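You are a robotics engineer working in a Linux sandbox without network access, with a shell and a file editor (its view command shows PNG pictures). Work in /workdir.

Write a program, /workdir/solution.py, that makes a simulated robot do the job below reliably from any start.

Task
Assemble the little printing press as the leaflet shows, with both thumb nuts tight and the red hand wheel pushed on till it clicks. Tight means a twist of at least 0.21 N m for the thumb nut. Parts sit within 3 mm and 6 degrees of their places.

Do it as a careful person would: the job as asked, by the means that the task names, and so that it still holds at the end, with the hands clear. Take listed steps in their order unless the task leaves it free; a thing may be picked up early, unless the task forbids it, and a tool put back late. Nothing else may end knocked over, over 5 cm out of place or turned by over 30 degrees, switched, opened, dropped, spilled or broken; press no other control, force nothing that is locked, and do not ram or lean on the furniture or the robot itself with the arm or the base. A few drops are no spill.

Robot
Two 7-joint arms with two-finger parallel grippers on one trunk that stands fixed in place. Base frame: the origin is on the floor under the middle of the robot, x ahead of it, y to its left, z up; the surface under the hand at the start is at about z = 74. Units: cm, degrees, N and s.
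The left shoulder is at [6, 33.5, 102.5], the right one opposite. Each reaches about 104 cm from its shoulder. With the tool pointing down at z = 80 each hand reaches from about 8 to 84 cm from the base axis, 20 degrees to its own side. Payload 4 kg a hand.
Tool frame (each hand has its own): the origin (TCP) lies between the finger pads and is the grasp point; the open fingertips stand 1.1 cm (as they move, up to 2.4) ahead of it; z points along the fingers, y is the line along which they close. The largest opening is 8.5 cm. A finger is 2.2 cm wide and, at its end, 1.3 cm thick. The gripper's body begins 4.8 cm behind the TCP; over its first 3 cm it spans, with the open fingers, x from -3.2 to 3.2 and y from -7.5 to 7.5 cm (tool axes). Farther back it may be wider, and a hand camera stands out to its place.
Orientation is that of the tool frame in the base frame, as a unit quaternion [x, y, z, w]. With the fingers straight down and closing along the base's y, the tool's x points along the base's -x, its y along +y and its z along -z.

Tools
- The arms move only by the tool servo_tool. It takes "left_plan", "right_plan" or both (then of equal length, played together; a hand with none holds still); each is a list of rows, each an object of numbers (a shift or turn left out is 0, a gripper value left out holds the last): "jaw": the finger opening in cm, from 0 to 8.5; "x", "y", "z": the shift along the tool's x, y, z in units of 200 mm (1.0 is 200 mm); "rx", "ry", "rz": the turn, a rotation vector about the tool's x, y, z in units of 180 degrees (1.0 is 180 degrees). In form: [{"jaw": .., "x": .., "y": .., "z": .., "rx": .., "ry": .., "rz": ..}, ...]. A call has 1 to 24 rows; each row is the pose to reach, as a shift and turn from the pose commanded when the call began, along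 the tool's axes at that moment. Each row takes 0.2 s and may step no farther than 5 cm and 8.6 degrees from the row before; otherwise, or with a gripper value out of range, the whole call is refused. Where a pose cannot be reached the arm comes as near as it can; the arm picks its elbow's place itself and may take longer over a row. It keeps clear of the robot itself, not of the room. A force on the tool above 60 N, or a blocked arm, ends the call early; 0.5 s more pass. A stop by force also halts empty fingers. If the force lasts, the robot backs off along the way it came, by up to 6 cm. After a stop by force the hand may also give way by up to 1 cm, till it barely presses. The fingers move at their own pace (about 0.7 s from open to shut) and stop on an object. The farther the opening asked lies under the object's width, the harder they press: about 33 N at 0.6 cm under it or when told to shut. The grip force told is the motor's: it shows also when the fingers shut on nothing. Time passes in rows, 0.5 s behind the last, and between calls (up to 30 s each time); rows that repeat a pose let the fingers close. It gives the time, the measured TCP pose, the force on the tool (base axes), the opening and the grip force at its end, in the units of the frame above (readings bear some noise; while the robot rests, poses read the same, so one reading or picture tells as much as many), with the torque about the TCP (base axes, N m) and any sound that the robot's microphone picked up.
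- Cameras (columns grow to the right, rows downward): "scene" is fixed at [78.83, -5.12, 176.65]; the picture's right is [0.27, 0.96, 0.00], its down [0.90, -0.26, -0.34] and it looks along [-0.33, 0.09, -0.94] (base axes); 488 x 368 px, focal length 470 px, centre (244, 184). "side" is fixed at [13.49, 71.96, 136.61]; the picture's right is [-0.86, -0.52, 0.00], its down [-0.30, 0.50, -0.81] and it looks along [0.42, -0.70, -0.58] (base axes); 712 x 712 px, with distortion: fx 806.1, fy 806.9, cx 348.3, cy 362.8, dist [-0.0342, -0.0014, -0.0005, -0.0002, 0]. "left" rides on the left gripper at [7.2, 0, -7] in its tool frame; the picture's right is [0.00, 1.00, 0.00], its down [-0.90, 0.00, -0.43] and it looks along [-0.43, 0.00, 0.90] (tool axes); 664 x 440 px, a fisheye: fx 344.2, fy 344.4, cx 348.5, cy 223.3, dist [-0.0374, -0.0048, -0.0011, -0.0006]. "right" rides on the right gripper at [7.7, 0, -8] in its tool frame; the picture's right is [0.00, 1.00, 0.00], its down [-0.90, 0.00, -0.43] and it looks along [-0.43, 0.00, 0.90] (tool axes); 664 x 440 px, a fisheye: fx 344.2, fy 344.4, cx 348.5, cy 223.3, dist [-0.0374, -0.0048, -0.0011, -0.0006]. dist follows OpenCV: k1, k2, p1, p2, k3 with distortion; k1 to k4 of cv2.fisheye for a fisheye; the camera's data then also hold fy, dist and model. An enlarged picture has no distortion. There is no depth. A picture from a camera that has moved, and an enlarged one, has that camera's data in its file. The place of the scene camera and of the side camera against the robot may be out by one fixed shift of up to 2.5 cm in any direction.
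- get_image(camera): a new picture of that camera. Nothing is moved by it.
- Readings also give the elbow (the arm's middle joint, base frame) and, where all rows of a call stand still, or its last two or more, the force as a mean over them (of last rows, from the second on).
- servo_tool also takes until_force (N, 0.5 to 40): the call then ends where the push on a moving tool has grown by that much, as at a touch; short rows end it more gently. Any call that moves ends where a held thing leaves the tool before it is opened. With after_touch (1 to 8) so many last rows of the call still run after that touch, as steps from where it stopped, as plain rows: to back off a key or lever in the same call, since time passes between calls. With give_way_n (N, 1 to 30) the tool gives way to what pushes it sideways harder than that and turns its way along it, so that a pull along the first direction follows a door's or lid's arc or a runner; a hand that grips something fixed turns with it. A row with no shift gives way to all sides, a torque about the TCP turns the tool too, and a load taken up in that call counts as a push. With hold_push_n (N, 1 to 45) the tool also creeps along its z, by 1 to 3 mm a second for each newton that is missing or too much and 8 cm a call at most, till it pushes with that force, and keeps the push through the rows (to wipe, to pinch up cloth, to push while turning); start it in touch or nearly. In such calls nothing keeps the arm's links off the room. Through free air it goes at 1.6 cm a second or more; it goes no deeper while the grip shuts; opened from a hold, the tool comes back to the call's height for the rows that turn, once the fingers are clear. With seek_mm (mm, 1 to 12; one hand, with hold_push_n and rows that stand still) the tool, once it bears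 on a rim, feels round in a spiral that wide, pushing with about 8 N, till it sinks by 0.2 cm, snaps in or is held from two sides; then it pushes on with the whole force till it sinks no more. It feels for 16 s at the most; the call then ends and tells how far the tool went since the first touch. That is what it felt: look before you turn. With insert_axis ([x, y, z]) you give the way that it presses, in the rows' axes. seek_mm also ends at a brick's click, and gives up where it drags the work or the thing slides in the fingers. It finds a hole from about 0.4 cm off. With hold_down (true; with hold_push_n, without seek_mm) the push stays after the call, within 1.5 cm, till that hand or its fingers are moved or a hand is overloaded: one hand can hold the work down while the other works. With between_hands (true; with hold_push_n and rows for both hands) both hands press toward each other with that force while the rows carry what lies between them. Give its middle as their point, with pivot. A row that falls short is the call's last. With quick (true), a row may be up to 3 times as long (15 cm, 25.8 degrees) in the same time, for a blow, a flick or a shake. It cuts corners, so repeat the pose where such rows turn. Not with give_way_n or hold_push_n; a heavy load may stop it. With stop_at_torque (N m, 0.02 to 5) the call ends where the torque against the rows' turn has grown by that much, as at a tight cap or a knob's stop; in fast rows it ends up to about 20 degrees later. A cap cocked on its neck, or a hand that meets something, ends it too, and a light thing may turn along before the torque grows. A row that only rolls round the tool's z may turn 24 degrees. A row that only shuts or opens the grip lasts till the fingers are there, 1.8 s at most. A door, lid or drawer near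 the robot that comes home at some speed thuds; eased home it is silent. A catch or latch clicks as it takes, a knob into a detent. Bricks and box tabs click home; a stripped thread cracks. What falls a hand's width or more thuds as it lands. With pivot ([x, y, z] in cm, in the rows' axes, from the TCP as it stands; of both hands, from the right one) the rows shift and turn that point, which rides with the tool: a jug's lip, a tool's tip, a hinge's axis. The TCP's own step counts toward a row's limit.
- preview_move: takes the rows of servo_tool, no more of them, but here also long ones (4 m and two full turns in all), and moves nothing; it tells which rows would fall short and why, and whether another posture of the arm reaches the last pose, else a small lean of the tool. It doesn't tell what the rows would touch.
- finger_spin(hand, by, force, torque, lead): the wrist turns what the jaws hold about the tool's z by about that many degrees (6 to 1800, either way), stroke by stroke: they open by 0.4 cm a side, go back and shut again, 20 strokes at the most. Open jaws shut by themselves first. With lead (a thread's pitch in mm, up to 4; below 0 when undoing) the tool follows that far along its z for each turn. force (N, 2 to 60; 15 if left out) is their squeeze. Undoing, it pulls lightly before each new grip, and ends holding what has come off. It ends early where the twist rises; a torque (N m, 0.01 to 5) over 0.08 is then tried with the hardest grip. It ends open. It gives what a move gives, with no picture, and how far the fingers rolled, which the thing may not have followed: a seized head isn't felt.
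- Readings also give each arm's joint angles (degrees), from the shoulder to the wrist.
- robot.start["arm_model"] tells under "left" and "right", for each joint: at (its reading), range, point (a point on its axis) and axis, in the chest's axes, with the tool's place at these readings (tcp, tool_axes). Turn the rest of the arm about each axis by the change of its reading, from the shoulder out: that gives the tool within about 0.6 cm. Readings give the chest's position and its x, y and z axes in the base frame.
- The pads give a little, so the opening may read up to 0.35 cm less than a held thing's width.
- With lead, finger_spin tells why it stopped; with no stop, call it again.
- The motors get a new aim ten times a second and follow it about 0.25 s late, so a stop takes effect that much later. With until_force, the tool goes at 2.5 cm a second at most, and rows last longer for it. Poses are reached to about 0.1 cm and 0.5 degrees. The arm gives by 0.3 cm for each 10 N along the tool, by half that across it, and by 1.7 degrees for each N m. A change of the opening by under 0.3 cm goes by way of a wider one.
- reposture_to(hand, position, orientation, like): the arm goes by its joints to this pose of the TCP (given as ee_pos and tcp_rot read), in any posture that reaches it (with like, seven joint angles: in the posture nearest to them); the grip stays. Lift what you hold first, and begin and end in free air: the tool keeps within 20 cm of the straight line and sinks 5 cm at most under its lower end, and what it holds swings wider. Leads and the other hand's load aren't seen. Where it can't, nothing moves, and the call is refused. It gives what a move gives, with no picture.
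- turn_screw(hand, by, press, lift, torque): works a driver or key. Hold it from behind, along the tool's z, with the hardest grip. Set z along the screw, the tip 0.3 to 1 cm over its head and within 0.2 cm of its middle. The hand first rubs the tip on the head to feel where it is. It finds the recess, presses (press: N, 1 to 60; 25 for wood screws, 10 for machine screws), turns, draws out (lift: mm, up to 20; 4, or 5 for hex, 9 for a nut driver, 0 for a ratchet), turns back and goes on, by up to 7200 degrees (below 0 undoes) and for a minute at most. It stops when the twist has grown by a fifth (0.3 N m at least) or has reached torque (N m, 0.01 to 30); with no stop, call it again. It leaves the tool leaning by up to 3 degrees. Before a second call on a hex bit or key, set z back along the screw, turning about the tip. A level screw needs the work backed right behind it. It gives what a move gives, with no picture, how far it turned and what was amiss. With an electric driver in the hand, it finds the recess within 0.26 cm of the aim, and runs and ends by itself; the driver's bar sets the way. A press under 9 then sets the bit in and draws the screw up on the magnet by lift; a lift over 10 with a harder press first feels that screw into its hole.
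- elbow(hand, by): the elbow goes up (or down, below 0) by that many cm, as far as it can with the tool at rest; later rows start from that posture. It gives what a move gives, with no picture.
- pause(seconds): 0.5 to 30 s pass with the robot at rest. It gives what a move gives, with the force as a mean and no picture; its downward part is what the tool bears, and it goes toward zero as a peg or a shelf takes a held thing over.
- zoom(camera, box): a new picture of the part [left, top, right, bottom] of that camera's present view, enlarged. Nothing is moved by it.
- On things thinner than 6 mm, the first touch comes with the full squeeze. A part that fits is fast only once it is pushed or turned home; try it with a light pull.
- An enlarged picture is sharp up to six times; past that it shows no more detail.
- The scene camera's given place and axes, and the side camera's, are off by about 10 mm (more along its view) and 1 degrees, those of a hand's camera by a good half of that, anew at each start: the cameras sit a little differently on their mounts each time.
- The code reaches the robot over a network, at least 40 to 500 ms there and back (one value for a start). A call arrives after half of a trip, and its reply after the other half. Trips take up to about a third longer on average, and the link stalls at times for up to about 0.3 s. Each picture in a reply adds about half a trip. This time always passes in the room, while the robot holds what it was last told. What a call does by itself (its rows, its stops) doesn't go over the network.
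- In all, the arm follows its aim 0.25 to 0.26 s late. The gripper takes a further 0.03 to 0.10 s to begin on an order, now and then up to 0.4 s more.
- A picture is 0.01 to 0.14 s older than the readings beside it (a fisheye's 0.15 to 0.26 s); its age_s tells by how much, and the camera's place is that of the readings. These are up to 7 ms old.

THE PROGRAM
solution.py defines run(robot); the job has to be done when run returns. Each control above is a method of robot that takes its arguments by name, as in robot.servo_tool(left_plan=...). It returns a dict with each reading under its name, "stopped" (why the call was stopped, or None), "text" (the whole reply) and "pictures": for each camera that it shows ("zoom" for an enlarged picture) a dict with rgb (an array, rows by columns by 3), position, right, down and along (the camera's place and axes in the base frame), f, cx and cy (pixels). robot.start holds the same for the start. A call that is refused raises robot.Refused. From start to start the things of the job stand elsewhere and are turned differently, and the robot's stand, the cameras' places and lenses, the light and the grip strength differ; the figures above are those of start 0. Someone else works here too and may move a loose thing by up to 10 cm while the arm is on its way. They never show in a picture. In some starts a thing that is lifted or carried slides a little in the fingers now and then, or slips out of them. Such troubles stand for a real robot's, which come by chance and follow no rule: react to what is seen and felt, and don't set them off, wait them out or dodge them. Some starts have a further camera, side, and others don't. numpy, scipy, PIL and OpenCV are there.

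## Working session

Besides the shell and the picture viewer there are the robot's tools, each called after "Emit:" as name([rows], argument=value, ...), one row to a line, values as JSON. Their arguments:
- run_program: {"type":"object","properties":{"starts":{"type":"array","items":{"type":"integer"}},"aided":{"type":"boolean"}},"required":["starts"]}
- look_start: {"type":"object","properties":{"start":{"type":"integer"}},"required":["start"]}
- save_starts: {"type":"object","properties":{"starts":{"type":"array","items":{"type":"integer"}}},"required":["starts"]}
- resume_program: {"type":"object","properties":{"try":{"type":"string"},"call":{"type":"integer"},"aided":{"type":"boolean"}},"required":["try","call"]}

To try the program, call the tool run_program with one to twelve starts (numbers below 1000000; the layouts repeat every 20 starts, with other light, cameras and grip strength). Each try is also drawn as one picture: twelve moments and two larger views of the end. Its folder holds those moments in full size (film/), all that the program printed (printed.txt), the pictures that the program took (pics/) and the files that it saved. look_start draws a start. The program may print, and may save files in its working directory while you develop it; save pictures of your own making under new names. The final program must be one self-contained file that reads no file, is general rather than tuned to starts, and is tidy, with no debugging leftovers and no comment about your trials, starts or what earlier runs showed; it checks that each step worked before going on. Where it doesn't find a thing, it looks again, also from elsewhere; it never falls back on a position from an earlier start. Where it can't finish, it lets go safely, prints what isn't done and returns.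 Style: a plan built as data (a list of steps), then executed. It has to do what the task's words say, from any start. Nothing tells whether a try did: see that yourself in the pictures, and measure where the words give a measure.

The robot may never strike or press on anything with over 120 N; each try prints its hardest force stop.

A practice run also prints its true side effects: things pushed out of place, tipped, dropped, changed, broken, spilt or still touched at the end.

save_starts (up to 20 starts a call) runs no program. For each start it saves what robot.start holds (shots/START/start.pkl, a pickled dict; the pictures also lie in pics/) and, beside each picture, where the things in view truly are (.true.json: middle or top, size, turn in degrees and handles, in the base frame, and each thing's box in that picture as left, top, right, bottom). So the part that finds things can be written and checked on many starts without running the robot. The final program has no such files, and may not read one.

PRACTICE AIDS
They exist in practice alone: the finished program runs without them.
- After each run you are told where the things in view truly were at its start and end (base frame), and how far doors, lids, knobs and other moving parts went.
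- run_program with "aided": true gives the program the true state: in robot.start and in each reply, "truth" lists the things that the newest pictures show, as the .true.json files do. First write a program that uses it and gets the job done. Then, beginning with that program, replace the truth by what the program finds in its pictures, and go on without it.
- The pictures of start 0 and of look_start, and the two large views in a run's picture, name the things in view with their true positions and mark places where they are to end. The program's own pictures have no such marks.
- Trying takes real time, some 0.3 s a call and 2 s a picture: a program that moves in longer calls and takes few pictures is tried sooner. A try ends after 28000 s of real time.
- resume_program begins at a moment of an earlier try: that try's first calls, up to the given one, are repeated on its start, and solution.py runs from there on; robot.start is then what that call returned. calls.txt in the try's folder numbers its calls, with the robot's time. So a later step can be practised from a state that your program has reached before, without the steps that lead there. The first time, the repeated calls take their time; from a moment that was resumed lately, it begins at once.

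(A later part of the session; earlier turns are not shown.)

```bash
cd /workdir; cat src/a_geo.py src/b_view.py
```

```text
"""Assembles the little printing press as its leaflet shows.

The hand cameras are calibrated on the press frame. Each part is then found by colour, measured by
fitting its edges, picked up, measured again in the fingers, set in under a force guard and checked.
Poses are 4 x 4 matrices; units are cm, degrees, N and N m.
"""
from copy import copy
from dataclasses import dataclass, replace
from functools import lru_cache
from itertools import islice, permutations, product

import cv2
import numpy as np
from scipy.spatial import ConvexHull
from scipy.spatial.transform import Rotation

inv, norm = np.linalg.inv, np.linalg.norm
X, Y, UP = np.eye(3)


class Setback(Exception):
    """A step did not work out this time."""


class DeadEnd(Exception):
    """Trying again will not help."""


# ---------------------------------------------------------------------------------------- geometry

def pose(position=(0, 0, 0), axes=np.eye(3)):
    T = np.eye(4)
    T[:3, :3], T[:3, 3] = axes, position
    return T


def shift(x=0.0, y=0.0, z=0.0):
    return pose((x, y, z))


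def spin(vector):
    return cv2.Rodrigues(np.asarray(vector, float))[0]


def turn(axis, degrees):
    return pose(axes=spin(np.eye(3)["xyz".index(axis)] * np.radians(degrees)))


def rotvec(axes):
    return Rotation.from_matrix(axes[:3, :3]).as_rotvec()


def angle(a, b):
    """The angle between the orientations of two poses."""
    return np.degrees(np.arccos(np.clip(((a[:3, :3] * b[:3, :3]).sum() - 1) / 2, -1, 1)))


def heading(T):
    """The turn about the vertical that is contained in a rotation."""
    x, y, z, w = Rotation.from_matrix(T[:3, :3]).as_quat()
    return (np.degrees(2 * np.arctan2(z, w)) + 180) % 360 - 180


def tilt(direction):
    """How far a direction leans from straight up."""
    return np.degrees(np.arccos(np.clip(direction[2], -1, 1)))


def aligning(source, target):
    """The least turn that takes one direction into another."""
    return pose(axes=Rotation.align_vectors([target], [source])[0].as_matrix())


def apart(a, b):
    return norm(a[:3, 3] - b[:3, 3])


def between(a, b, share):
    """The pose at this share of the way from one pose to another."""
    return pose(a[:3, 3] + share * (b - a)[:3, 3], spin(share * rotvec(b @ inv(a))) @ a[:3, :3])


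def apply(T, points):
    return np.asarray(points, float) @ T[:3, :3].T + T[:3, 3]


def unit(vectors):
    return vectors / np.maximum(norm(vectors, axis=-1, keepdims=True), 1e-9)


def box(xs, ys, zs):
    return np.array(list(product(xs, ys, zs)), float)


def prism(xs, outline):
    return np.array([(x, y, z) for x in xs for y, z in outline], float)


def lathe(profile, axis="z", centre=(0, 0, 0), sides=36):
    a = (np.arange(sides) + 0.5) * 2 * np.pi / sides
    points = np.vstack([np.c_[r * np.cos(a), r * np.sin(a), np.full(sides, h)] for h, r in profile])
    return np.roll(points, "xyz".index(axis) + 1, axis=1) + centre


def oblong(xs, ys, z):
    return box(xs, ys, [z])[[0, 1, 3, 2]]


class Shape:
    """A body of convex pieces, with sample points along its edges and along marks on its faces."""

    def __init__(self, pieces, marks=(), spacing=0.2):
        self.pieces, self.corners, self.planes = pieces, np.vstack(pieces), []
        self.radius = norm(self.corners, axis=1).max()
        self.spheres = [(piece.mean(0), norm(piece - piece.mean(0), axis=1).max()) for piece in pieces]
        edges = []
        for corners in pieces:
            hull = ConvexHull(corners)
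            self.planes.append(np.unique(hull.equations.round(5), axis=0))
            normals = hull.equations[:, :3]
            edges += [(*corners[np.delete(hull.simplices[i], c)], normals[i], normals[j])
                      for (i, c), j in np.ndenumerate(hull.neighbors)
                      if j > i and normals[i] @ normals[j] < 0.9999]
        samples = self._sampled(edges, spacing)
        points, _, first, second = samples
        buried = self.holds(points + 0.02 * first - 0.004 * second)
        buried |= self.holds(points + 0.02 * second - 0.004 * first)
        samples = samples[:, ~buried]
        for loop, normal in marks:
            lines = [(a, b, normal, normal) for a, b in zip(loop, np.roll(loop, -1, 0))]
            samples = np.concatenate([samples, self._sampled(lines, spacing)], axis=1)
        self.points, self.tangents, self.first, self.second = samples
        bend = (self.first * self.second).sum(1)
        self.sharp = (bend < 0.6) | (bend > 0.9999)

    @staticmethod
    def _sampled(edges, spacing):
        rows = []
        for a, b, first, second in edges:
            count = max(1, round(norm(b - a) / spacing))
            along = unit(b - a)
            rows += [(a + (b - a) * (i + 0.5) / count, along, first, second) for i in range(count)]
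        return np.array(rows, float).transpose(1, 0, 2)

    def holds(self, points, depth=0.0):
        return np.any([(points @ p[:, :3].T + p[:, 3]).max(1) < -depth for p in self.planes], axis=0)

    def entries(self, origins, directions, margin=0.0):
        """How many of its lengths each ray runs until it enters the body; infinite for a miss."""
        nearest, directions = np.full(len(origins), np.inf), np.broadcast_to(directions, origins.shape)
        rays = unit(directions)
        for planes, (centre, radius) in zip(self.planes, self.spheres):
            offsets = centre - origins
            near = np.flatnonzero((offsets ** 2).sum(1) - (offsets * rays).sum(1) ** 2 < (radius + 0.3) ** 2)
            if len(near):
                outside = origins[near] @ planes[:, :3].T + planes[:, 3] - margin
                rate = directions[near] @ planes[:, :3].T
                crossing = -outside / np.where(rate == 0, 1e-12, rate)
                enter = np.where(rate < 0, crossing, 0).max(1).clip(0)
                leave = np.where(rate >= 0, crossing, np.inf).min(1)
                nearest[near] = np.minimum(nearest[near], np.where(enter < leave, enter, np.inf))
        return nearest

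    def hides(self, eye, points, margin=-0.012):
        return self.entries(points, eye - points, margin) < 1

    def visible(self, eye):
        """Which edge samples an eye sees as outline or as a sharp edge."""
        sight = eye - self.points
        a, b = (sight * self.first).sum(1), (sight * self.second).sum(1)
        index = np.flatnonzero((a * b < 0) | (self.sharp & (a > 0) & (b > 0)))
        return index[~self.hides(eye, self.points[index])]


# ------------------------------------------------------------------------------------------ vision

NO_TILTING = (0, 0, 0, 1e7, 1e7, 0)


def to_pixels(lens, points):
    """Projects points given in the camera's own axes."""
    x, y, z = np.moveaxis(points, -1, 0)
    if lens.get("model") == "fisheye":
        r = np.maximum(np.hypot(x, y), 1e-9)
        theta = np.minimum(np.arctan2(r, z), 1.4)
        gain = theta * np.polyval([*lens["dist"][::-1], 1], theta ** 2) / r
    else:
        gain = 1 / np.maximum(z, 1e-3)
    return np.stack([lens["cx"] - 0.5 + lens["f"] * x * gain,
                     lens["cy"] - 0.5 + lens.get("fy", lens["f"]) * y * gain], axis=-1)


def camera_pose(picture):
    axes = np.c_[picture["right"], picture["down"], picture["along"]]
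    return pose(picture["position"], Rotation.from_matrix(axes).as_matrix())


def sample(image, pixels):
    pixels = pixels.astype(np.float32)
    return cv2.remap(image, pixels[..., 0], pixels[..., 1], cv2.INTER_LINEAR,
                     borderMode=cv2.BORDER_REPLICATE)


class View:
    """A picture, the pose of the arm's tool (or of the fixed camera) and the bodies that may hide things."""

    def __init__(self, picture, arm, tool, hand=(), bodies=()):
        self.picture, self.arm, self.tool = picture, arm, tool
        self.hand, self.blockers = hand, [*hand, *bodies]
        self.rgb = cv2.GaussianBlur(picture["rgb"].astype(np.float32), (0, 0), 0.9)
        self.tone = np.sqrt(self.rgb / 255 + 0.02)
        self.size = np.array(self.rgb.shape[1::-1])

    @property
    def camera(self):
        return self.tool @ self.arm.mount if self.arm else self.tool

    @property
    def eye(self):
        return self.camera[:3, 3]

    def among(self, bodies):
        """The same view, with only the hand and these bodies in the way."""
        view = copy(self)
        view.blockers = [*self.hand, *bodies]
        return view

    def project(self, points):
        return to_pixels(self.picture, apply(inv(self.camera), points))

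    def scale(self, point):
        """Pixels per cm at a point."""
        return self.picture["f"] / norm(point - self.eye)

    def frames(self, points):
        pixels = self.project(points)
        return ((pixels > 5) & (pixels < self.size - 6)).all(-1)

    def sees(self, points):
        free = self.frames(points)
        for shape, T in self.blockers:
            free &= ~shape.hides(apply(inv(T), self.eye), apply(inv(T), points), 0.0)
        return free

    def edges(self, shape, T, reach):
        """For the shape's visible edge samples: where they are, the way across each edge, how far
        that way the picture's own edge lies, and how clear it is."""
        index = shape.visible(apply(inv(T), self.eye))
        index = index[self.sees(apply(T, shape.points[index]))]
        if not len(index):
            return np.zeros((0, 3)), np.zeros((0, 3)), np.zeros(0), np.zeros(0)
        points, tangents = apply(T, shape.points[index]), shape.tangents[index] @ T[:3, :3].T
        across = unit(np.cross(points - self.eye, tangents))
        pixels = self.project(points)
        along = unit(self.project(points + 0.01 * tangents) - pixels)
        normal = along[:, ::-1] * [1, -1]
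        scale = ((self.project(points + 0.01 * across) - pixels) * normal).sum(1) / 0.01
        span = max(1.5, reach * np.abs(scale).mean())
        steps = np.arange(-np.ceil(span) - 2, np.ceil(span) + 2.1, 0.5)
        lines = pixels[:, None] + steps[:, None] * normal[:, None]
        profile = sum(sample(self.tone, lines + side * along[:, None]) for side in (-1.5, 0, 1.5)) / 3
        slope = norm(profile[:, 2:] - profile[:, :-2], axis=2)
        before, here, after, steps = slope[:, :-2], slope[:, 1:-1], slope[:, 2:], steps[2:-2]
        merit = np.minimum(here, 0.1 + 0.2 * here) * np.exp(-0.7 * (steps / span) ** 2)
        merit *= (here >= after) & (here > before)
        best = np.arange(len(index)), merit.argmax(1)
        curve = np.minimum(before[best] - 2 * here[best] + after[best], -1e-6)
        offset = steps[best[1]] + 0.25 * (before[best] - after[best]) / curve
        return points, across, offset / scale, np.clip(here[best] / 0.04, 0, 1) * (merit[best] > 0)


def fit(shape, T, views, reaches, stiffness=0.0, axes=np.eye(3), calibrate=False):
    """Moves a shape until its edges lie on those in the views. The stiffness holds its shifts and
    turns along the given axes back; with calibrate, the camera's mount is fitted along with it."""
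    count = 12 if calibrate else 6
    hold = np.r_[np.broadcast_to(stiffness, 6), np.zeros(count - 6)]
    moved = np.zeros(count)
    for reach in reaches:
        rows, offsets, weights = [], [], []
        for view in views:
            points, across, offset, clarity = view.edges(shape, T, reach)
            row = [across @ axes, np.cross(points - T[:3, 3], across) @ axes]
            if calibrate:
                own = view.camera[:3, :3]
                row += [-across @ own, -np.cross(points - view.eye, across) @ own]
            rows.append(np.hstack(row))
            offsets.append(offset)
            weights.append(clarity)
        J, offset, clarity = np.vstack(rows), np.hstack(offsets), np.hstack(weights)
        step = np.zeros(count)
        for power in (1, 1, 2, 2, 2):
            weight = clarity / (1 + ((offset - J @ step) / (0.3 * reach)) ** 2) ** power
            step = np.linalg.solve(J.T @ (J * weight[:, None]) + np.diag(hold + 0.05),
                                   J.T @ (weight * offset) - hold * moved)
        moved += step
        T = pose(T[:3, 3] + axes @ step[:3], spin(axes @ step[3:6]) @ T[:3, :3])
        if calibrate:
            views[0].arm.mount = views[0].arm.mount @ pose(step[6:9], spin(step[9:]))
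    return T


def agreement(shape, T, views, tolerance=0.05):
    """For each visible edge sample of a shape, how well the pictures bear it out, from 0 to 1."""
    offset, clarity = np.hstack([view.edges(shape, T, 2 * tolerance)[2:] for view in views])
    return np.minimum(2 * clarity, 1) * np.exp(-(offset / tolerance) ** 2)


def support(shape, T, views, tolerance=0.05):
    """The share of a shape's visible edges that the pictures bear out."""
    agreed = agreement(shape, T, views, tolerance)
    return agreed.sum() / max(len(agreed), 25)


def best_fit(shape, guesses, views, stiffness, reluctance, axes=np.eye(3)):
    """Fits a shape from one guess after another until the pictures bear it out well; gives the best
    pose and its support. Leaving the first guess costs up to the reluctance, least along the z axis."""
    fits = []
    for guess in guesses:
        T = fit(shape, guess, views, (0.3, 0.2, 0.12, 0.08, 0.05, 0.05), stiffness, axes)
        change = abs((T - guesses[0])[:3, 3] @ axes) @ (3.2, 3.2, 0.8) + 0.07 * angle(T, guesses[0])
        score = support(shape, T, views, 0.04)
        fits.append((score - reluctance * min(1.0, change), T, score))
        if fits[-1][0] > 0.8 - 0.25 * reluctance:
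            break
    return max(fits, key=lambda entry: entry[0])[1:]


def is_deep_green(rgb):
    return (rgb[..., 1] + 8 > 1.13 * (rgb[..., 0] + 8)) & (rgb[..., 1] > 25)


def board_colour(view, frame):
    """The colour that the beige board under the press frame has in this picture."""
    around = box(np.arange(-11, 19.1), np.arange(-38, 38.1), [0])
    around = apply(frame, around[(np.abs(around[:, 0]) > 7) | (np.abs(around[:, 1]) > 10.5)])
    colours = sample(view.rgb, view.project(around)[None])[0]
    colours = colours[view.sees(around) & ~is_deep_green(colours)]
    return np.median(colours if len(colours) > 30 else view.rgb.reshape(-1, 3), axis=0)


def coloured(rgb, board, name):
    """Which pixels have the named colour, judged against the board's to allow for the light."""
    red, green, blue = np.moveaxis(np.log((rgb + 8) / (board + 8)), -1, 0)
    return COLOURS[name](green, green - red, blue - green)


COLOURS = {
    "ground": lambda light, greener, bluer: (np.abs(light + 0.15) < 0.6) & (np.abs(bluer + 0.03) < 0.13) & (greener < 0.07) & (greener > -0.33),
    "green": lambda light, greener, bluer: greener - 0.4 * np.abs(bluer) > 0.08,
    "yellow": lambda light, greener, bluer: (bluer < -0.24) & (greener > -0.55),
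    "red": lambda light, greener, bluer: (greener < -0.4) & (bluer > -0.15),
    "black": lambda light, greener, bluer: (light < -0.5) & (bluer > 0.06) & (np.abs(greener - 0.05) < 0.12),
    "white": lambda light, greener, bluer: (light > -0.05) & (bluer > 0.085),
    "grey": lambda light, greener, bluer: (light > -0.9) & (bluer > 0.085) & (np.abs(greener - 0.07) < 0.1),
}


def hull_measures(pixels):
    moments = cv2.moments(cv2.convexHull(pixels.astype(np.float32)))
    return np.array([moments["m10"], moments["m01"]]) / moments["m00"], moments["m00"]


def frame_in(view, T):
    """The press frame's pose from one enlarged picture, beginning with its green silhouette."""
    green = coloured(view.rgb, board_colour(view, T), "green").astype(np.uint8)
    green = cv2.morphologyEx(green, cv2.MORPH_OPEN, np.ones((7, 7)))
    outlines = cv2.findContours(green, cv2.RETR_EXTERNAL, cv2.CHAIN_APPROX_NONE)[0]
    if not outlines:
        return T, 0.0
    middle, area = hull_measures(max(outlines, key=cv2.contourArea)[:, 0])
    casting = FRAME.corners[FRAME.corners[:, 2] < 9.9]
    best = T, 0.0
    for yaw in (0, 8, -8, 18, -18, 30, -30, 45, -45):
        guess = T @ turn("z", yaw)
        for _ in range(6):
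            drawn, drawn_area = hull_measures(view.project(apply(guess, casting)))
            centre = apply(inv(view.camera), apply(guess, (0, 0, 3)))
            slide = np.r_[(middle - drawn) * centre[2] / view.picture["f"], 0]
            step = (centre + slide) * np.clip(np.sqrt(drawn_area / area), 0.9, 1.1) - centre
            guess = pose(view.camera[:3, :3] @ step) @ guess
        guess = fit(FRAME, guess, [view], (0.6, 0.5, 0.4), (0, 0, 0, 3e4, 3e4, 0))
        guess = fit(FRAME, guess, [view], (0.3, 0.2, 0.12, 0.08))
        best = max(best, (guess, support(FRAME, guess, [view], 0.07)), key=lambda pair: pair[1])
        if best[1] > 0.6:
            break
    return best


class Plan:
    """A level grid over part of the table, onto which pictures are laid."""

    def __init__(self, centre, half_sizes, cell):
        self.cell = cell
        offsets = [cell * np.arange(-round(half / cell), round(half / cell) + 1) for half in half_sizes]
        self.points = np.dstack(np.meshgrid(*offsets, [0.0], indexing="ij")) + centre
        self.shape = self.points.shape[:2]

    def laid(self, view, image):
        return sample(image.astype(np.float32), view.project(self.points))

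    def seen(self, view, bodies=()):
        """Which cells a picture shows, leaving out the silhouettes of its blockers and of the bodies."""
        hidden, origin = np.zeros(self.shape, np.uint8), self.points[0, 0]
        for shape, T in view.blockers + list(bodies):
            for corners in shape.pieces:
                rays = apply(T, corners) - view.eye
                spots = view.eye + rays * (origin[2] - view.eye[2]) / np.minimum(rays[:, 2:], -0.5)
                cells = np.rint((spots - origin)[:, 1::-1] / self.cell).astype(np.int32)
                cv2.fillConvexPoly(hidden, cv2.convexHull(cells), 1)
        return view.frames(self.points) & (cv2.dilate(hidden, np.ones((3, 3))) == 0)

    def share(self, image, yaw, outer, inner=(0, 0), ahead=0.0):
        """The mean of a map over a turned rectangle, less an inner one, round every cell."""
        count = int(np.ceil((norm(outer) / 2 + abs(ahead)) / self.cell))
        x, y = np.mgrid[-count:count + 1, -count:count + 1] * self.cell
        c, s = np.cos(np.radians(yaw)), np.sin(np.radians(yaw))
        along, across = 2 * np.abs(c * x + s * y - ahead), 2 * np.abs(c * y - s * x)
        kernel = (along <= outer[0]) & (across <= outer[1]) & ~((along < inner[0]) & (across < inner[1]))
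        return cv2.filter2D(image, -1, kernel / kernel.sum(), borderType=cv2.BORDER_CONSTANT)

    def peaks(self, scores, least, spacing):
        """The best places of a map, best first."""
        scores, found = scores.copy(), []
        while scores.max() > least and len(found) < 6:
            found.append((scores.max(), self.points[np.unravel_index(scores.argmax(), self.shape)]))
            scores[norm(self.points - found[-1][1], axis=2) < spacing] = 0
        return found


def sightings(part, views, plan, frame, bodies):
    """Where patches of the part's colour and size show in whole pictures, the likeliest first."""
    best = np.zeros(plan.shape)
    patch = np.array(part.patch)
    for view in views:
        usable, board = plan.seen(view, bodies), board_colour(view, frame)
        own, ground = (plan.laid(view, coloured(view.rgb, board, name)) * usable for name in (part.colour, "ground"))
        ground = np.maximum(ground, 0.6 * ~usable).astype(np.float32)
        steepness = unit(view.eye - plan.points)[..., 2]
        for yaw in range(0, 180, 15) if patch[0] != patch[1] else (0,):
            inside = plan.share(own, yaw, patch)
            alike, bare = (plan.share(image, yaw, patch + 5, patch + 2.4) for image in (own, ground))
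            best = np.maximum(best, (inside - 2 * alike) * (0.3 + 0.7 * bare) * (0.4 + 0.6 * steepness))
    return [place for _, place in plan.peaks(best, 0.2, 0.5 * patch[0] + 1.2)]


def changes(before, after, spots, near):
    """Of the spots, those at which two pictures of the fixed camera differ, the large and near ones first."""
    changed = norm(after.tone - before.tone, axis=2) > 0.045
    changed = cv2.morphologyEx(changed.astype(np.uint8), cv2.MORPH_CLOSE, np.ones((5, 5)))
    _, _, sizes, middles = cv2.connectedComponentsWithStats(changed)
    pixels, found = after.project(spots), []
    for size, middle in zip(sizes[1:, cv2.CC_STAT_AREA], middles[1:]):
        misses = norm(pixels - middle, axis=1)
        if size >= 8 and misses.min() < 4:
            place = spots[np.argmin(misses - 0.3 * spots[:, 2])]
            found.append((norm((place - near)[:2]) - 0.3 * min(size, 50), place))
            note("  change", place, size) #DBG
    return [place for _, place in sorted(found, key=lambda pair: pair[0])]


def frame_among(views, plan):
    """The press frame's rough pose: the patch of deep green that is as large as its base."""
    seen = [plan.seen(view) for view in views]
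    green = sum(plan.laid(view, is_deep_green(view.rgb)) * mask for view, mask in zip(views, seen))
    green = (green / np.maximum(sum(seen), 1)).astype(np.float32)
    found = []
    for yaw in range(-90, 90, 3):
        scores = plan.share(green, yaw, (12, 19)) - plan.share(green, yaw, (16, 23), (12, 19))
        found += [(score, shift(*place[:2], BOARD_LEVEL) @ turn("z", yaw))
                  for score, place in plan.peaks(scores, 0.35, 200)]
    return max(found, key=lambda pair: pair[0], default=(0, None))[1]


def leaflet_in(views, plan, frame):
    """The pose of the leaflet's foot: a long white strip with bare ground before it and beside it."""
    white = np.max([plan.laid(view, coloured(view.rgb, board_colour(view, frame), "white")) * plan.seen(view)
                    for view in views], axis=0)
    found = []
    for yaw in heading(frame) + np.arange(-12, 13, 2):
        scores = plan.share(white, yaw, (1.5, 42), ahead=0.75) - plan.share(white, yaw, (1.5, 42), ahead=-1.0)
        scores -= 0.3 * plan.share(white, yaw, (1.5, 48), (2, 43), ahead=0.75)
        found += [(score, pose(place) @ turn("z", yaw)) for score, place in plan.peaks(scores, 0.55, 100)]
    return max(found, key=lambda pair: pair[0], default=(0, None))[1]


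def edge_responses(image):
    """For eight directions, how near each cell lies to an edge across that direction."""
    dx, dy = np.gradient(image, axis=(0, 1))
    slopes = [norm(np.cos(a) * dx + np.sin(a) * dy, axis=2) for a in np.arange(8) * np.pi / 8]
    maps = []
    for k, slope in enumerate(slopes):
        edge = np.clip((slope - 1.5 * slopes[k - 4]) / 0.035, 0, 1).astype(np.float32)
        maps.append(np.maximum.reduce([weight * cv2.dilate(edge, np.ones((size, size)))
                                       for size, weight in ((1, 1.0), (3, 0.85), (5, 0.45))]))
    return np.array(maps) - 0.5 * np.mean(maps, axis=0)


def search(shape, views, centre, guesses, scope):
    """Slides each guess (axes, and heights to try) over a level plane round the centre; gives the
    poses that match the pictures' edges best."""
    cell = max(0.08, shape.radius / 45)
    plan = Plan(centre, [1.3 * shape.radius + scope + 1.5] * 2, cell)
    maps = [edge_responses(plan.laid(view, cv2.GaussianBlur(view.tone, (0, 0), 0.4 * cell * view.scale(centre))))
            for view in views]
    slides = np.array(list(product(range(-int(scope / cell), int(scope / cell) + 1, 2), repeat=2)))
    flat_slides = slides[:, 0] * plan.shape[1] + slides[:, 1]
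    ranked = []
    for axes, heights in guesses:
        outlines = []
        for view in views:
            index = shape.visible(axes.T @ (view.eye - centre))
            index = index[np.linspace(0, len(index) - 1, 70).astype(int)]
            outlines.append((shape.points[index] @ axes.T, shape.tangents[index] @ axes.T))
        for height in heights:
            place, scores = np.r_[centre[:2], height], 0.0
            for view, responses, (points, tangents) in zip(views, maps, outlines):
                rays = points + place - view.eye
                spots = view.eye + rays * (centre[2] - view.eye[2]) / rays[:, 2:]
                cells = np.rint((spots - plan.points[0, 0])[:, :2] / cell).astype(int)
                across = np.cross(rays, tangents)
                bins = np.rint(np.arctan2(across[:, 1], across[:, 0]) * 8 / np.pi).astype(int) % 8
                flat = (bins * plan.shape[0] + cells[:, 0]) * plan.shape[1] + cells[:, 1]
                scores = scores + responses.take(flat[:, None] + flat_slides, mode="clip").mean(0)
            ranked.append((scores.max(), pose(place + np.r_[slides[scores.argmax()] * cell, 0], axes)))
    return [T for _, T in sorted(ranked, key=lambda pair: -pair[0])]


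def likeness(part, T, views):
    """How much speaks for a part at a pose in all, and the share of its edges and colour that does."""
    body = part.shape.pieces[0]
    inner = apply(T, 0.4 * body.mean(0) + 0.6 * body)
    shares = []
    for view in views:
        board = view.arm.board * np.median(view.rgb[::8, ::8, 1]) / view.arm.board[1]
        colours = sample(view.rgb, view.project(np.r_[inner, (inner + T[:3, 3]) / 2])[None])
        shares.append(np.any([coloured(colours, board, name) for name in part.hues], axis=0).mean())
    agreed = agreement(part.shape, T, views) * min(1.0, 0.4 + 1.5 * np.mean(shares))
    return (agreed - 0.3).sum(), agreed.sum() / max(len(agreed), 0.3 * part.shape.sharp.sum())


def levelled(part, T, views):
    """The pose with the part lying quite flat, if it nearly does and the pictures allow that."""
    up = max((T[:3, :3] @ apply(twin, side) for twin in part.twins for side in (UP, *part.sides)), key=lambda up: up[2])
    flat = fit(part.shape, pose(T[:3, 3], (aligning(up, UP) @ T)[:3, :3]), views, (0.12, 0.08, 0.06), NO_TILTING)
    return flat if tilt(up) < 8 and support(part.shape, flat, views) > support(part.shape, T, views) - 0.15 else T


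def identify(part, views, centre, levels, scope, possible):
    """Finds a part near the centre, resting on one of the levels: upright, on another side, or aslant.
    Gives its pose and how well that is borne out."""
    def weigh(poses):
        return [(*likeness(part, T, views), T) for T in poses if possible(part, T, 0.25)]

    ranked = [(-np.inf, 0.0, pose(centre))]
    for ups in part.attitudes():
        guesses = []
        for up in ups:
            heights = np.array(levels) - (part.shape.corners @ up).min()
            guesses += [((turn("z", yaw) @ aligning(up, UP))[:3, :3], heights) for yaw in part.yaws(up)]
        hits = islice((T for T in search(part.shape, views, centre, guesses, scope) if possible(part, T, 0.45)), 8)
        hits = [fit(part.shape, T, views, (0.35, 0.25), (0, 0, 0, 20, 20, 0)) for T in hits]
        ranked += weigh(fit(part.shape, T, views, (0.2, 0.12, 0.08, 0.06)) for T in hits)
        ranked += weigh(fit(part.shape, T, views, (0.3, 0.3, 0.2, 0.2, 0.12, 0.08, 0.06))
                        for T in max(ranked, key=lambda hit: hit[0])[2] @ np.array(HALF_TURNS))
        _, score, T = max(ranked, key=lambda hit: hit[0])
        if score > part.sure:
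            break
    return levelled(part, part.righted(T, views), views), score


class Clutter:
    """Where whole pictures show bare ground, and so where loose things may be."""

    def __init__(self, views, board):
        self.plan = Plan(apply(board, (4, 0, 0)), (34, 62), 0.2)
        self.maps = []
        for view in views:
            bare = self.plan.laid(view, coloured(view.rgb, board_colour(view, board), "ground")) > 0.5
            self.maps.append((view.eye, np.pad(self.plan.seen(view) * np.where(bare, 2, 1).astype(np.uint8), 1)))

    def at(self, points):
        """Which points may lie inside something: pictures show them, but none shows bare ground behind."""
        origin, shown = self.plan.points[0, 0], np.zeros(len(points), np.uint8)
        for eye, kinds in self.maps:
            rays = points - eye
            spots = eye + rays * (origin[2] - eye[2]) / np.minimum(rays[:, 2:], -0.5)
            cells = np.rint((spots - origin)[:, :2] / self.plan.cell).astype(int) + 1
            shown = np.maximum(shown, kinds[tuple(cells.clip(0, np.array(kinds.shape) - 1).T)])
        return shown == 1

    def cost(self, points):
        """A cost for how many of a hand's points may strike loose things."""
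        count = self.at(points[points[:, 2] < self.plan.points[0, 0, 2] + 6.5]).sum()
        return 0.5 * count + 3 * max(count - 5, 0)
```

```bash
cd /workdir; cat src/c_models.py src/d_arm.py
```

```text
# --------------------------------------------------------------------------------------- the press

def press_frame():
    pieces = [box((-6, 6), (-9.5, 9.5), (0, 0.7))]
    for i, j in product((-1, 1), repeat=2):
        cheek = (3.62 * i, 4.8 * i)
        pin = [(9.83, 0.39), (12.26, 0.39), (12.36, 0.31)] if i == j else \
              [(9.83, 0.38), (10.52, 0.38), (10.67, 0.23)]
        pieces += [
            prism(cheek, [(0.666 * j, 0.7), (4.2 * j, 0.7), (2.89 * j, 9.83), (0.9 * j, 9.83), (0.666 * j, 9.61)]),
            box(cheek, (0.45 * j, 0.666 * j), (0.7, 7.18)),
            box((2.93 * i, 3.38 * i), (6.13 * j, 7.06 * j), (4.12, 4.52)),
            lathe(pin, centre=(4.2 * i, 2 * j, 0), sides=16)]
    for i in (-1, 1):
        pieces += [box((3.62 * i, 4.8 * i), (-0.45, 0.45), (0.7, 2.33)),
                   box((-3.38, 3.38), (6.13 * i, 7.06 * i), (0.7, 4.12))]
    return Shape(pieces, [(oblong((-5.88, -5.06), (-2.2, 2.2), 0.7), UP)], 0.3)


def roller(body, shoulder, near_end, journal):
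    def rod(start, end, radius, bevel):
        return lathe([(start, radius - bevel), (start + bevel, radius),
                      (end - bevel, radius), (end, radius - bevel)], "x")
    return Shape([rod(-body, body, 1.4, 0.08), rod(-shoulder, shoulder, 0.8, 0.1),
                  rod(near_end, 5.0, journal, 0.16)])


def flange(side):
    outline = [(1.03, 0.79), (0.66, 0.79), (0.66, -0.33), (0.89, -0.49), (1.03, -0.49)]
    return np.array([(side * x, y, z) for y in (-0.98, 0.98) for x, z in outline])


BOARD_LEVEL, BOARD_THICKNESS = 74.6, 0.6
FRAME = press_frame()
BOARD = Shape([box((-12, 20), (-39, 39), (-BOARD_THICKNESS, 0))], spacing=0.8)
CRADLES = Shape([box((x - 0.5, x + 0.5), (y - 1.6, y + 1.6), (0, 2.1)) for x in (-6.2, 2.2) for y in (-17, 17)]
                + [box((-7.9, -4.0), (-26.5, -23.5), (0, 1.9)), box((-7.3, -5.7), (-28, -22), (0, 1.5))], spacing=2.0)
CRADLED = Shape([box((-10, 4), (y - 2, y + 2), (0, 3.7)) for y in (-17, 17)]
                + [box((-7.5, -3.7), (-28.2, -21.8), (0, 6.3))], spacing=5.0)
LEAFLET = Shape([apply(turn("z", 90), prism((-22, 22), [(0.3, 0), (-19.5, 0), (-11, 27), (-8.2, 27)]))], spacing=5.0)
STEEL = roller(2.82, 3.4, -5.0, 0.4)
RUBBER = roller(2.9, 3.47, -7.4, 0.6)
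BED = Shape([box((-2.8, 2.8), (-8.8, 8.8), (-0.55, 0.55))],
            [(oblong((-1.88, 1.88), (-7.69, -3.54), 0.55), UP)])
FERN = Shape([box((-1.8, 1.8), (-2, 2), (-0.7, 0.7))], spacing=0.12)
LONG_LEAVES = box(np.arange(-0.8, 0.3, 0.1), np.arange(1.0, 1.45, 0.1), [0.7])
BEARING = Shape([flange(-1), flange(1), box((-0.72, 0.72), (-0.55, 0.55), (-0.79, 0.79))], spacing=0.1)
PLATE = Shape([box((-5.2, 5.2), (-2.9, 2.9), (-0.5, 0.5))],
              [(lathe([(0.5 * k, 0.466)], centre=(4.2 * i, 2 * j, 0), sides=16), k * UP)
               for i, j, k in product((-1, 1), repeat=3)])
NUT = Shape([lathe([(-0.36, 1.5), (0.85, 1.5)], sides=12), lathe([(-0.85, 0.8), (-0.36, 0.8)], sides=24)],
            [(lathe([(0.85 * k, 0.44)], sides=20), k * UP) for k in (-1, 1)], 0.12)
WHEEL = Shape([lathe([(-1.6, 2.7), (-1.4, 2.9), (-0.4, 2.9), (-0.2, 2.7)], "x", sides=48),
               lathe([(-0.2, 1.1), (1.6, 1.1)], "x")],
              [(lathe([(1.6, 0.64)], "x", sides=20), X)])

DOWN = turn("y", 180)
HALF_TURNS = [np.eye(4)] + [turn(axis, 180) for axis in "xyz"]
LEAST_PURCHASE, MOST_LEAN = 0.4, 62


@dataclass(eq=False)
class Grip:
    """A way of holding a part."""
    across: np.ndarray          # the direction in which the fingers close
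    width: float
    depths: tuple               # how far the fingertips may go past the centre, the best first
    centre: tuple = (0, 0, 0)
    cost: float = 0.0
    up: tuple = (0, 0, 1)       # the side from which the hand comes, unless it leans
    narrowest: float = np.inf   # the least opening that counts as a hold, if well under the width

    def hands(self, corners, asides):
        """The tool's poses in the axes of a part with these corners, each with its cost."""
        square = pose(self.centre, np.c_[np.cross(self.up, self.across), self.across, np.negative(self.up)])
        for lean, side, (rank, depth), aside in product(range(0, 360, 15), (0, 180), enumerate(self.depths), asides):
            hand = square @ turn("y", lean) @ turn("z", side)
            if depth - ((corners - self.centre) @ hand[:3, 2]).min() > LEAST_PURCHASE:
                yield (hand @ shift(aside, 0, depth - fingertip(self.width)),
                       self.cost + rank + 12 * max(0, -0.2 - depth) + 10 * abs(aside))

    def holds_at(self, opening):
        return min(self.narrowest, self.width - 0.4) < opening < self.width + 0.4


@dataclass(eq=False)
class Part:
    name: str
    shape: Shape
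    colour: str                 # the colour by which it is spotted from afar ...
    patch: tuple                # ... and the size of that patch
    hues: tuple                 # the colours that its body may show from near by
    grips: list
    twins: tuple = (np.eye(4),) # the turns that leave its shape the same
    sides: tuple = ()           # its directions, other than z, that may point up as it lies
    axle: str = ""              # the axis about which it is round
    emblem: np.ndarray = None   # dark points that tell its twins apart
    sure: float = 0.6           # the score at which it counts as recognised
    sinks: float = 0.0          # the depth of the pocket that it may sit in

    def attitudes(self):
        """Which of its directions may point up, in groups from the usual to the rare."""
        yield [UP]
        if self.sides:
            yield self.sides
        z = np.linspace(-0.995, 0.995, 200)
        around = np.arange(200) * np.pi * (3 - np.sqrt(5))
        ups = np.c_[np.sqrt(1 - z ** 2) * np.cos(around), np.sqrt(1 - z ** 2) * np.sin(around), z]
        if self.axle:
            lean = np.radians(np.arange(10, 180, 10))
            ups = np.roll(np.c_[np.sin(lean), 0 * lean, np.cos(lean)], "xyz".index(self.axle) + 1, axis=1)
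        yield [up for up in ups if np.ptp(self.shape.corners @ up) < 8.5
               and all(tuple(up.round(3)) >= tuple(apply(T, up).round(3)) for T in self.twins)]

    def yaws(self, up):
        if self.axle and abs(up["xyz".index(self.axle)]) > 0.999:
            return np.arange(0, 30, 7.5)
        half = any(apply(T, up) @ up > 0.999 for T in self.twins[1:])
        return np.arange(0, 180 if half else 360, min(12.0, 40 / self.shape.radius))

    def righted(self, T, views):
        """Of the poses that look the same, the one that stands most nearly upright or shows the emblem."""
        def shown(twin):
            view = max(views, key=lambda view: unit(view.eye - twin[:3, 3]) @ twin[:3, 2])
            if unit(view.eye - twin[:3, 3]) @ twin[:3, 2] < 0.2:
                return 0.15
            spots, mirrored = (sample(view.rgb, view.project(apply(at, self.emblem))[None])[0, :, 0]
                               for at in (twin, twin @ turn("z", 180)))
            return np.mean(spots < 0.8 * np.median(mirrored))

        if self.axle == "x":
            return T @ turn("x", np.degrees(np.arctan2(-T[2, 1], T[2, 2])))
        return max((T @ twin for twin in self.twins), key=(lambda twin: twin[2, 2]) if self.emblem is None else shown)

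    def unrolled(self, T, reference):
        """The same pose, but turned about a level axle just as the reference is."""
        if self.axle == "x":
            return pose(T[:3, 3], (aligning(reference[:3, 0], T[:3, 0]) @ reference)[:3, :3])
        return T

    def nearest(self, seat, T):
        """Of the ways in which it can sit at a place, the one nearest to a pose."""
        return min((seat @ twin for twin in self.equals), key=lambda twin: angle(twin, T))

    def skew(self, a, b):
        """The angle by which two of its poses differ, as far as that matters to the press."""
        if self.axle:
            return min(tilt(np.roll((inv(a) @ b @ twin)[:3, k], 2 - k))
                       for k in ["xyz".index(self.axle)] for twin in self.equals)
        return min(angle(a, b @ twin) for twin in self.equals)

    def rough_grips(self, T):
        """Level grips across the part as it lies, good only for moving it to a better spot."""
        directions = [apply(turn("z", yaw), X) @ T[:3, :3] for yaw in range(0, 180, 15)]
        widths = [np.ptp(self.shape.corners @ across) for across in directions]
        return [Grip(across, width, (0.4, 0.0, -0.3), cost=8 + 15 * (width - min(widths)), up=T[2, :3], narrowest=0.8)
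                for across, width in zip(directions, widths) if width < min(7.0, min(widths) + 2.0)]

    def top(self, T):
        """The direction of the part that ought to point up, as near to doing so as its symmetry allows."""
        return max(((T @ twin)[:3, 2] for twin in self.equals), key=lambda top: top[2])

    def rests(self, T, hand, width):
        """The directions of the part that a hand which took it from this pose can have up when laying it
        down, each with a cost, the best first: flat, tipped so that it falls upright, or just as it was."""
        def height(ups):
            return -(self.shape.corners @ ups.T).min(0)

        top, back = self.top(T) @ T[:3, :3], -hand[:3, 2]
        flats = np.unique([apply(twin, up).round(6) for twin in self.twins for up in (UP, *self.sides)], axis=0)
        arc = np.radians(np.arange(0, 71, 5))[:, None]
        arc = unit(np.cos(arc) * top + np.sin(arc) * unit(back - back @ top * top))
        tipped = [arc[k] for k in (6, 9, 12) if (np.diff(height(arc[:k + 2])) > 0).all()]
        fingers, tops = apply(hand, hand_points(width)), np.array(self.equals)[:, :3, 2]
        options = [(tilt(self.top(T)) + 10, T[2, :3])]
        for up, cost in [*((up, 0) for up in flats), *((up, 40) for up in tipped)]:
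            lean, wrong = np.degrees(np.arccos(np.clip([back @ up, (tops @ up).max()], -1, 1)))
            if lean < MOST_LEAN and (fingers @ up).min() + height(up) > 0.03:
                options.append((wrong + cost + lean / 20, up))
        return sorted(options, key=lambda option: option[0])

    @property
    def equals(self):
        """The turns of the part that make no difference to the press."""
        return self.twins if self.emblem is None else self.twins[:1]


STEEL_ROLLER = Part("steel roller", STEEL, "grey", (5.4, 2.2), ("grey", "white"),
                    [Grip(Y, 2.8, (0.8, 0.55), (x, 0, 0), abs(x)) for x in (0, -1, 1)],
                    (np.eye(4), turn("z", 180)), axle="x")
PRESS_BED = Part("press bed", BED, "white", (17, 5), ("white", "grey"),
                 [Grip(X, 5.6, (0.3, 0.05), (0, y, 0), cost) for y, cost in ((5.8, 0), (-5.8, 1), (7.4, 4), (-7.4, 6), (0, 0))],
                 sides=(-UP, X, -X), sure=0.66)
FERN_BLOCK = Part("fern block", FERN, "green", (1.6, 1.6), ("green", "grey", "ground"),
                  [Grip(X, 3.6, (-0.05, 0.4, -0.27, -0.5, -0.8)), Grip(Y, 4.0, (-0.05, 0.4, -0.27, -0.5, -0.8), cost=1),
                   Grip(UP, 1.4, (0.0, -0.8), up=X)],
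                  HALF_TURNS, (X, Y), emblem=LONG_LEAVES, sure=0.68, sinks=0.45)
RUBBER_ROLLER = Part("rubber roller", RUBBER, "black", (5.4, 2.4), ("black",),
                     [Grip(Y, 2.8, (0.8, 0.55), (x, 0, 0), abs(x)) for x in (0, -1, 1)], axle="x")
BRASS_BEARING = Part("bearing", BEARING, "yellow", (1.5, 1.5), ("yellow",),
                     [Grip(X, 2.1, (0.4, -0.17, -0.35)), Grip(Y, 2.0, (0.4, 0.1, -0.17, -0.35)),
                      Grip(UP, 1.6, (0.4, -0.17, -0.35), up=X)],
                     (np.eye(4), turn("z", 180)), (-UP, X, Y), sure=0.72)
TOP_PLATE = Part("top plate", PLATE, "yellow", (10, 5.4), ("yellow",),
                 [Grip(Y, 5.8, (0.25, 0.05), (x, 0, 0), abs(x)) for x in (0, -1.5, 1.5, -3, 3)], HALF_TURNS, (Y,))
THUMB_NUT = Part("thumb nut", NUT, "black", (2.1, 2.1), ("black",),
                 [Grip(apply(turn("z", yaw), Y), 2.9, (0.5, 0.25, -0.1, -0.45), (0, 0, 0.25)) for yaw in range(0, 180, 30)],
                 [turn("z", yaw) for yaw in range(0, 360, 30)], (-UP, X), "z", sure=0.7)
HAND_WHEEL = Part("hand wheel", WHEEL, "red", (4.6, 2.0), ("red",),
                  [Grip(apply(T, Y), 5.8, (0.75, 0.45, 0.15, -0.2, -0.5), (-0.9, 0, 0), up=apply(T, UP))
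                   for T in (turn("x", roll) for roll in range(0, 180, 30))],
                  [turn("x", roll) for roll in range(0, 360, 30)], (X, -X), "x")

# ---------------------------------------------------------------------------------------- the arms

FINGER = Shape([prism((-1.15, 1.15), [(0, 0), (1.35, 0), (1.6, -3.3), (0, -3.3)]),
                prism((-1.5, 1.5), [(0, -3.3), (1.6, -3.3), (3.3, -4.5), (3.3, -6.5), (0, -6.5)])], spacing=0.4)
PALM = Shape([box((-3.2, 3.2), (-3.8, 3.8), (-6.4, -5.0))], spacing=2.0)
HAND = Shape([PALM.corners, box((-2, 2), (-7.2, 7.2), (-10, -5.0)),
              lathe([(-6.4, 3.8), (-12, 3.8), (-13, 4.7), (-24, 4.7)], sides=16),
              box((5.7, 9.7), (-2, 2), (-10.5, -5.8)), box((-6.5, 6), (-2.5, 2.5), (-13, -9))], spacing=0.7)
ALL_OPENINGS = (0.0, 3.0, 6.0, 8.5)
JOINT_ROOM = 8


def fingertip(opening):
    """How far the fingertips stand ahead of the TCP; they swing on an arc as they close."""
    return 2.4 - 5.72 * (0.9947 - np.sqrt(1 - (opening / 11.44 - 0.1028) ** 2))


def finger_poses(opening):
    return [turn("z", side) @ shift(0, opening / 2, fingertip(opening)) for side in (0, 180)]


@lru_cache(maxsize=None)
def hand_points(*openings):
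    """Points of the hand, with the fingers at each of the openings."""
    fingers = [apply(T, np.r_[FINGER.points, FINGER.corners]) for opening in openings for T in finger_poses(opening)]
    return np.vstack([HAND.points, *fingers])


@lru_cache(maxsize=None)
def sparse_hand_points(opening):
    """Fewer points of the hand, with the fingers open and a little less so."""
    fingers = [apply(T, FINGER.points[::3]) for gap in (opening - 0.6, opening) for T in finger_poses(gap)]
    return np.vstack([HAND.points[::10], *fingers])


def polyline(stations, shares):
    """The points at these shares of the way along a line through the stations."""
    run = np.r_[0, np.cumsum(norm(np.diff(stations, axis=0), axis=1))]
    return np.transpose([np.interp(shares * run[-1], run, values) for values in np.transpose(stations)])


def length(stations):
    return norm(np.diff(stations, axis=0), axis=1).sum()


def route(start, goal, step=4.0, swing=7.5, long_way=False, via=()):
    """Poses from start to goal, straight or by way of some places, turning the short or the long way round."""
    change = goal @ inv(start)
    yaw = heading(change)
    lean = rotvec(turn("z", -yaw) @ change)
    if long_way:
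        yaw -= np.copysign(360, yaw)
    stations = [start[:3, 3], *[(x, y, goal[2, 3]) for x, y in via], goal[:3, 3]]
    count = int(np.ceil(max(length(stations) / step, np.hypot(yaw, np.degrees(norm(lean))) / swing, 1)))
    shares = np.arange(1, count + 1) / count
    return [pose(position, spin(UP * np.radians(share * yaw)) @ spin(share * lean) @ start[:3, :3])
            for share, position in zip(shares, polyline(stations, shares))]


@dataclass
class Way:
    """A planned move of an arm: up, across and down."""
    arm: "Arm"
    legs: list
    joints: np.ndarray          # the joint angles at its end
    parks_first: bool = False


class Terrain:
    """The height of whatever stands on the table, on a fine grid."""
    CELL, CORNER, SIZE = 0.1, np.array([0.0, -85.0]), (1200, 1700)

    def __init__(self, level, bodies=()):
        self.height = np.full(self.SIZE, level, np.float32)
        for shape, T in bodies:
            corners = self.cells(apply(T, shape.corners))
            cells = np.mgrid[corners[0].min():corners[0].max() + 1, corners[1].min():corners[1].max() + 1]
            xy = (cells.reshape(2, -1).T + 0.5) * self.CELL + self.CORNER
            above = np.c_[xy, np.full(len(xy), 200.0)]
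            tops = 200 - shape.entries(apply(inv(T), above), -T[2:3, :3])
            np.maximum.at(self.height, self.cells(xy), tops.astype(np.float32))

    def cells(self, points):
        return tuple(((points[:, :2] - self.CORNER) / self.CELL).astype(int).clip(0, np.array(self.SIZE) - 1).T)

    def under(self, points):
        return self.height[self.cells(points)]

    def clearance(self, points, beside=0.0):
        """How far the points stay above everything, even when nudged aside."""
        nudges = [(0, 0, 0)] + [(x, y, 0) for x, y in product((-beside, beside), repeat=2) if beside]
        return min((points[:, 2] - self.under(points + nudge)).min() for nudge in nudges)

    def clears(self, points, above=0.0, beside=0.0):
        return self.clearance(points, beside) >= above

    def flight(self, poses, body, floor, low):
        """The poses, raised on gentle slopes till the body's points are above the floor and clear of
        everything. A low flight also comes down wherever it can."""
        heights = np.array(poses)[:, 2, 3]
        needed = heights + [max(floor - points[:, 2].min(), 1.0 - self.clearance(points, 1.0))
                            for points in (apply(T, body) for T in poses)]
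        rows = np.arange(len(poses))
        lowest = (needed - 2.4 * (abs(rows - rows[:, None]) - 1).clip(0)).max(1)
        if low:
            heights = np.maximum(heights[0] - 2.4 * rows, heights[-1] - 2.4 * rows[::-1])
        return [pose((*T[:2, 3], z), T[:3, :3]) for T, z in zip(poses, np.maximum(heights, lowest))]


class Arm:
    """One arm with its gripper and camera."""

    def __init__(self, robot, name, readings):
        self.robot, self.name, self.readings = robot, name, readings
        self.side, self.sounds = 1 if name == "left" else -1, []
        self.parked = self.steadied = None
        model = robot.start["arm_model"][name]
        chest = pose(robot.start["chest position"], np.transpose(robot.start["chest axes"]))
        self.zero, (self.low, self.high) = np.array(model["at"]), np.transpose(model["range"])
        self.pivots, self.axes = apply(chest, model["point"]), unit(np.array(model["axis"]) @ chest[:3, :3].T)
        self.home = chest @ pose(model["tcp"], Rotation.from_matrix(np.transpose(model["tool_axes"])).as_matrix())
        self.lens = robot.start["pictures"][name]
        self.stated_mount = self.mount = inv(self.pose) @ camera_pose(self.lens)

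    def reading(self, key):
        return np.array(self.readings[f"{self.name}_{key}"], float)

    @property
    def pose(self):
        return pose(self.reading("ee_pos"), Rotation.from_quat(self.reading("tcp_rot")).as_matrix())

    @property
    def joints(self):
        return self.reading("joint angles")

    @property
    def gap(self):
        return float(self.reading("finger_gap"))

    def forward(self, joints):
        """The tool's pose and the Jacobian at these joint angles."""
        T, pivots, axes = np.eye(4), [], []
        for pivot, axis, change in zip(self.pivots, self.axes, np.radians(joints - self.zero)):
            pivots.append(apply(T, pivot))
            axes.append(T[:3, :3] @ axis)
            R = spin(axis * change)
            T = T @ pose(pivot - R @ pivot, R)
        T = T @ self.home
        return T, np.hstack([np.cross(axes, T[:3, 3] - np.array(pivots)) / 30, axes]).T

    def room(self, joints):
        """How far the nearest joint is from its stop."""
        return min((joints - self.low).min(), (self.high - joints).min())

    def follow(self, joints, poses):
        """The least room left to the joints along the poses, and their angles at the end."""
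        room, excused = np.inf, min(self.room(joints), 0) - 8
        for count, goal in enumerate(poses):
            for _ in range(8):
                T, J = self.forward(joints)
                error = np.r_[(goal - T)[:3, 3] / 30, cv2.Rodrigues(goal[:3, :3] @ T[:3, :3].T)[0][:, 0]]
                if norm(error) < 4e-3:
                    break
                joints = joints + np.degrees(J.T @ np.linalg.solve(J @ J.T + 1e-4 * np.eye(6), error))
            else:
                return -np.inf, joints
            room = min(room, self.room(joints))
            if room < excused:
                break
        return room, joints

    def reaches(self, goal):
        """A quick test that the wrist is within reach of the shoulder and well ahead of the trunk."""
        wrist = apply(goal @ inv(self.home), self.pivots[5])
        upper, lower = norm(self.pivots[3] - self.pivots[1]), norm(self.pivots[5] - self.pivots[3])
        return 0.34 < norm(wrist - self.pivots[1]) / (upper + lower) < 0.99 and wrist[0] > self.pivots[1, 0] + 5

    def command(self, control, **arguments):
        reply = getattr(self.robot, control)(**arguments)
        self.readings.update(reply)
        if control != "pause":
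            self.steadied = None
        if reply.get("heard"):
            self.sounds.append(reply["heard"])
        return reply

    def servo(self, rows, **options):
        return self.command("servo_tool", **{f"{self.name}_plan": rows}, **options)

    def play(self, poses, jaw=None, **options):
        """Runs through the poses; returns the last reply. Short moves count from the tool's steadied
        pose, so that the scatter of one move is not carried into the next."""
        for batch in (poses[first:first + 22] for first in range(0, len(poses), 22)):
            origin = self.pose if self.steadied is None else self.steadied
            lead_in = route(origin, batch[0], 4.8, 8.4)[:-1]
            if len(lead_in) > 2:
                raise Setback(f"the {self.name} arm has fallen short of its way")
            rows = []
            for T in inv(origin) @ np.array(lead_in + batch):
                values = np.r_[T[:3, 3] / 20, rotvec(T) / np.pi].tolist()
                rows.append(dict(zip(("x", "y", "z", "rx", "ry", "rz"), values)))
                if jaw is not None:
                    rows[-1]["jaw"] = float(jaw)
            reply = self.servo(rows, **options)
            if reply["stopped"]:
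                break
            if apart(origin, batch[-1]) < 3 and apart(self.pose, batch[-1]) < 0.3 and angle(self.pose, batch[-1]) < 1.2:
                self.steadied = between(batch[-1], self.pose, 0.4)
        return reply

    def move(self, goal, step=2.0, **options):
        return self.play(route(self.pose, goal, step), **options)

    def settle(self, goal, tolerance=0.04):
        """Moves to a pose near by and takes out what error is left."""
        for _ in range(4):
            if apart(self.pose, goal) < tolerance and angle(self.pose, goal) < 0.3:
                break
            self.travel([route(self.pose, goal, 1.0)], exact=True, until_force=10)
        if apart(self.pose, goal) > 0.8:
            raise Setback(f"the {self.name} arm has fallen short of its goal")

    def roll(self, degrees, rows=2):
        """Turns the hand about its own axis; above zero is the way that tightens."""
        self.servo([{"rz": degrees * min(k, rows - 1) / (rows - 1) / 180} for k in range(1, rows + 1)])

    def set_jaw(self, opening):
        self.servo([{"jaw": float(np.clip(opening, 0, 8.5))}])

    def way(self, goal, terrain, body, floor, start=None, via=(), low=False):
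        """Plans a way to the goal, with the body's points clear of the terrain and above the floor
        on the way across; None if there is none."""
        T, joints = start or (self.pose, self.joints)
        needed = min(JOINT_ROOM, self.room(joints) - 8)
        for long_way in (False, True) if self.reaches(goal) else ():
            if self.room(self.follow(joints, route(T, goal, 12, 30, long_way))[1]) > JOINT_ROOM:
                across = terrain.flight([T, *route(T, goal, long_way=long_way, via=via)], body, floor, low)
                legs = [route(T, across[0], 2.5), across[1:], route(across[-1], goal, 2.5)]
                room, end = self.follow(joints, [at for leg in legs for at in leg[::-2][::-1]])
                if room > needed and self.room(end) > JOINT_ROOM:
                    return Way(self, legs, end)
        return None

    def travel(self, legs, jaw=None, exact=False, **options):
        """Runs through the legs, on which nothing should be touched."""
        for leg in legs:
            if exact or apart(self.pose, leg[-1]) > 0.3 or angle(self.pose, leg[-1]) > 1 or len(leg) > 2:
                reply = self.play(leg, jaw, **options)
                if reply["stopped"]:
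                    raise Setback(f"the {self.name} arm was stopped: {reply['stopped']}")

    def aimed(self, target, sight, distance, yaw, pitch):
        """The tool's pose from which the camera, pitched from straight down and turned by the yaw,
        has the target along the line of sight."""
        camera_lean = np.degrees(np.arccos(self.stated_mount[2, 2]))
        axes = (turn("z", yaw) @ turn("y", camera_lean - pitch) @ DOWN)[:3, :3]
        return pose(target - distance * unit(np.array(sight, float)) - axes @ self.mount[:3, 3], axes)

    def view_of(self, picture, bodies=()):
        tool = pose(self.pose[:3, 3], (camera_pose(picture) @ inv(self.stated_mount))[:3, :3])
        hand = [(PALM, tool), *[(FINGER, tool @ T) for T in finger_poses(self.gap)]]
        return View(picture, self, tool, hand, bodies)

    def look(self, target=None, radius=0.0, bodies=(), settled=False):
        """The camera's whole picture or, with a target, an enlarged one of that radius round it."""
        if not settled:
            self.command("pause", seconds=0.5)
        if target is None:
            return self.view_of(self.robot.get_image(camera=self.name)["pictures"][self.name], bodies)
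        point = apply(inv(self.pose @ self.mount), target)
        size = np.array(self.lens["rgb"].shape[1::-1])
        half = int(np.clip(self.lens["f"] * np.arctan(radius / norm(point)), 30, size.min() // 2 - 1))
        middle = to_pixels(self.lens, point).clip(half, size - half).astype(int)
        reply = self.robot.zoom(camera=self.name, box=np.r_[middle - half, middle + half].tolist())
        return self.view_of(reply["pictures"]["zoom"], bodies)
```

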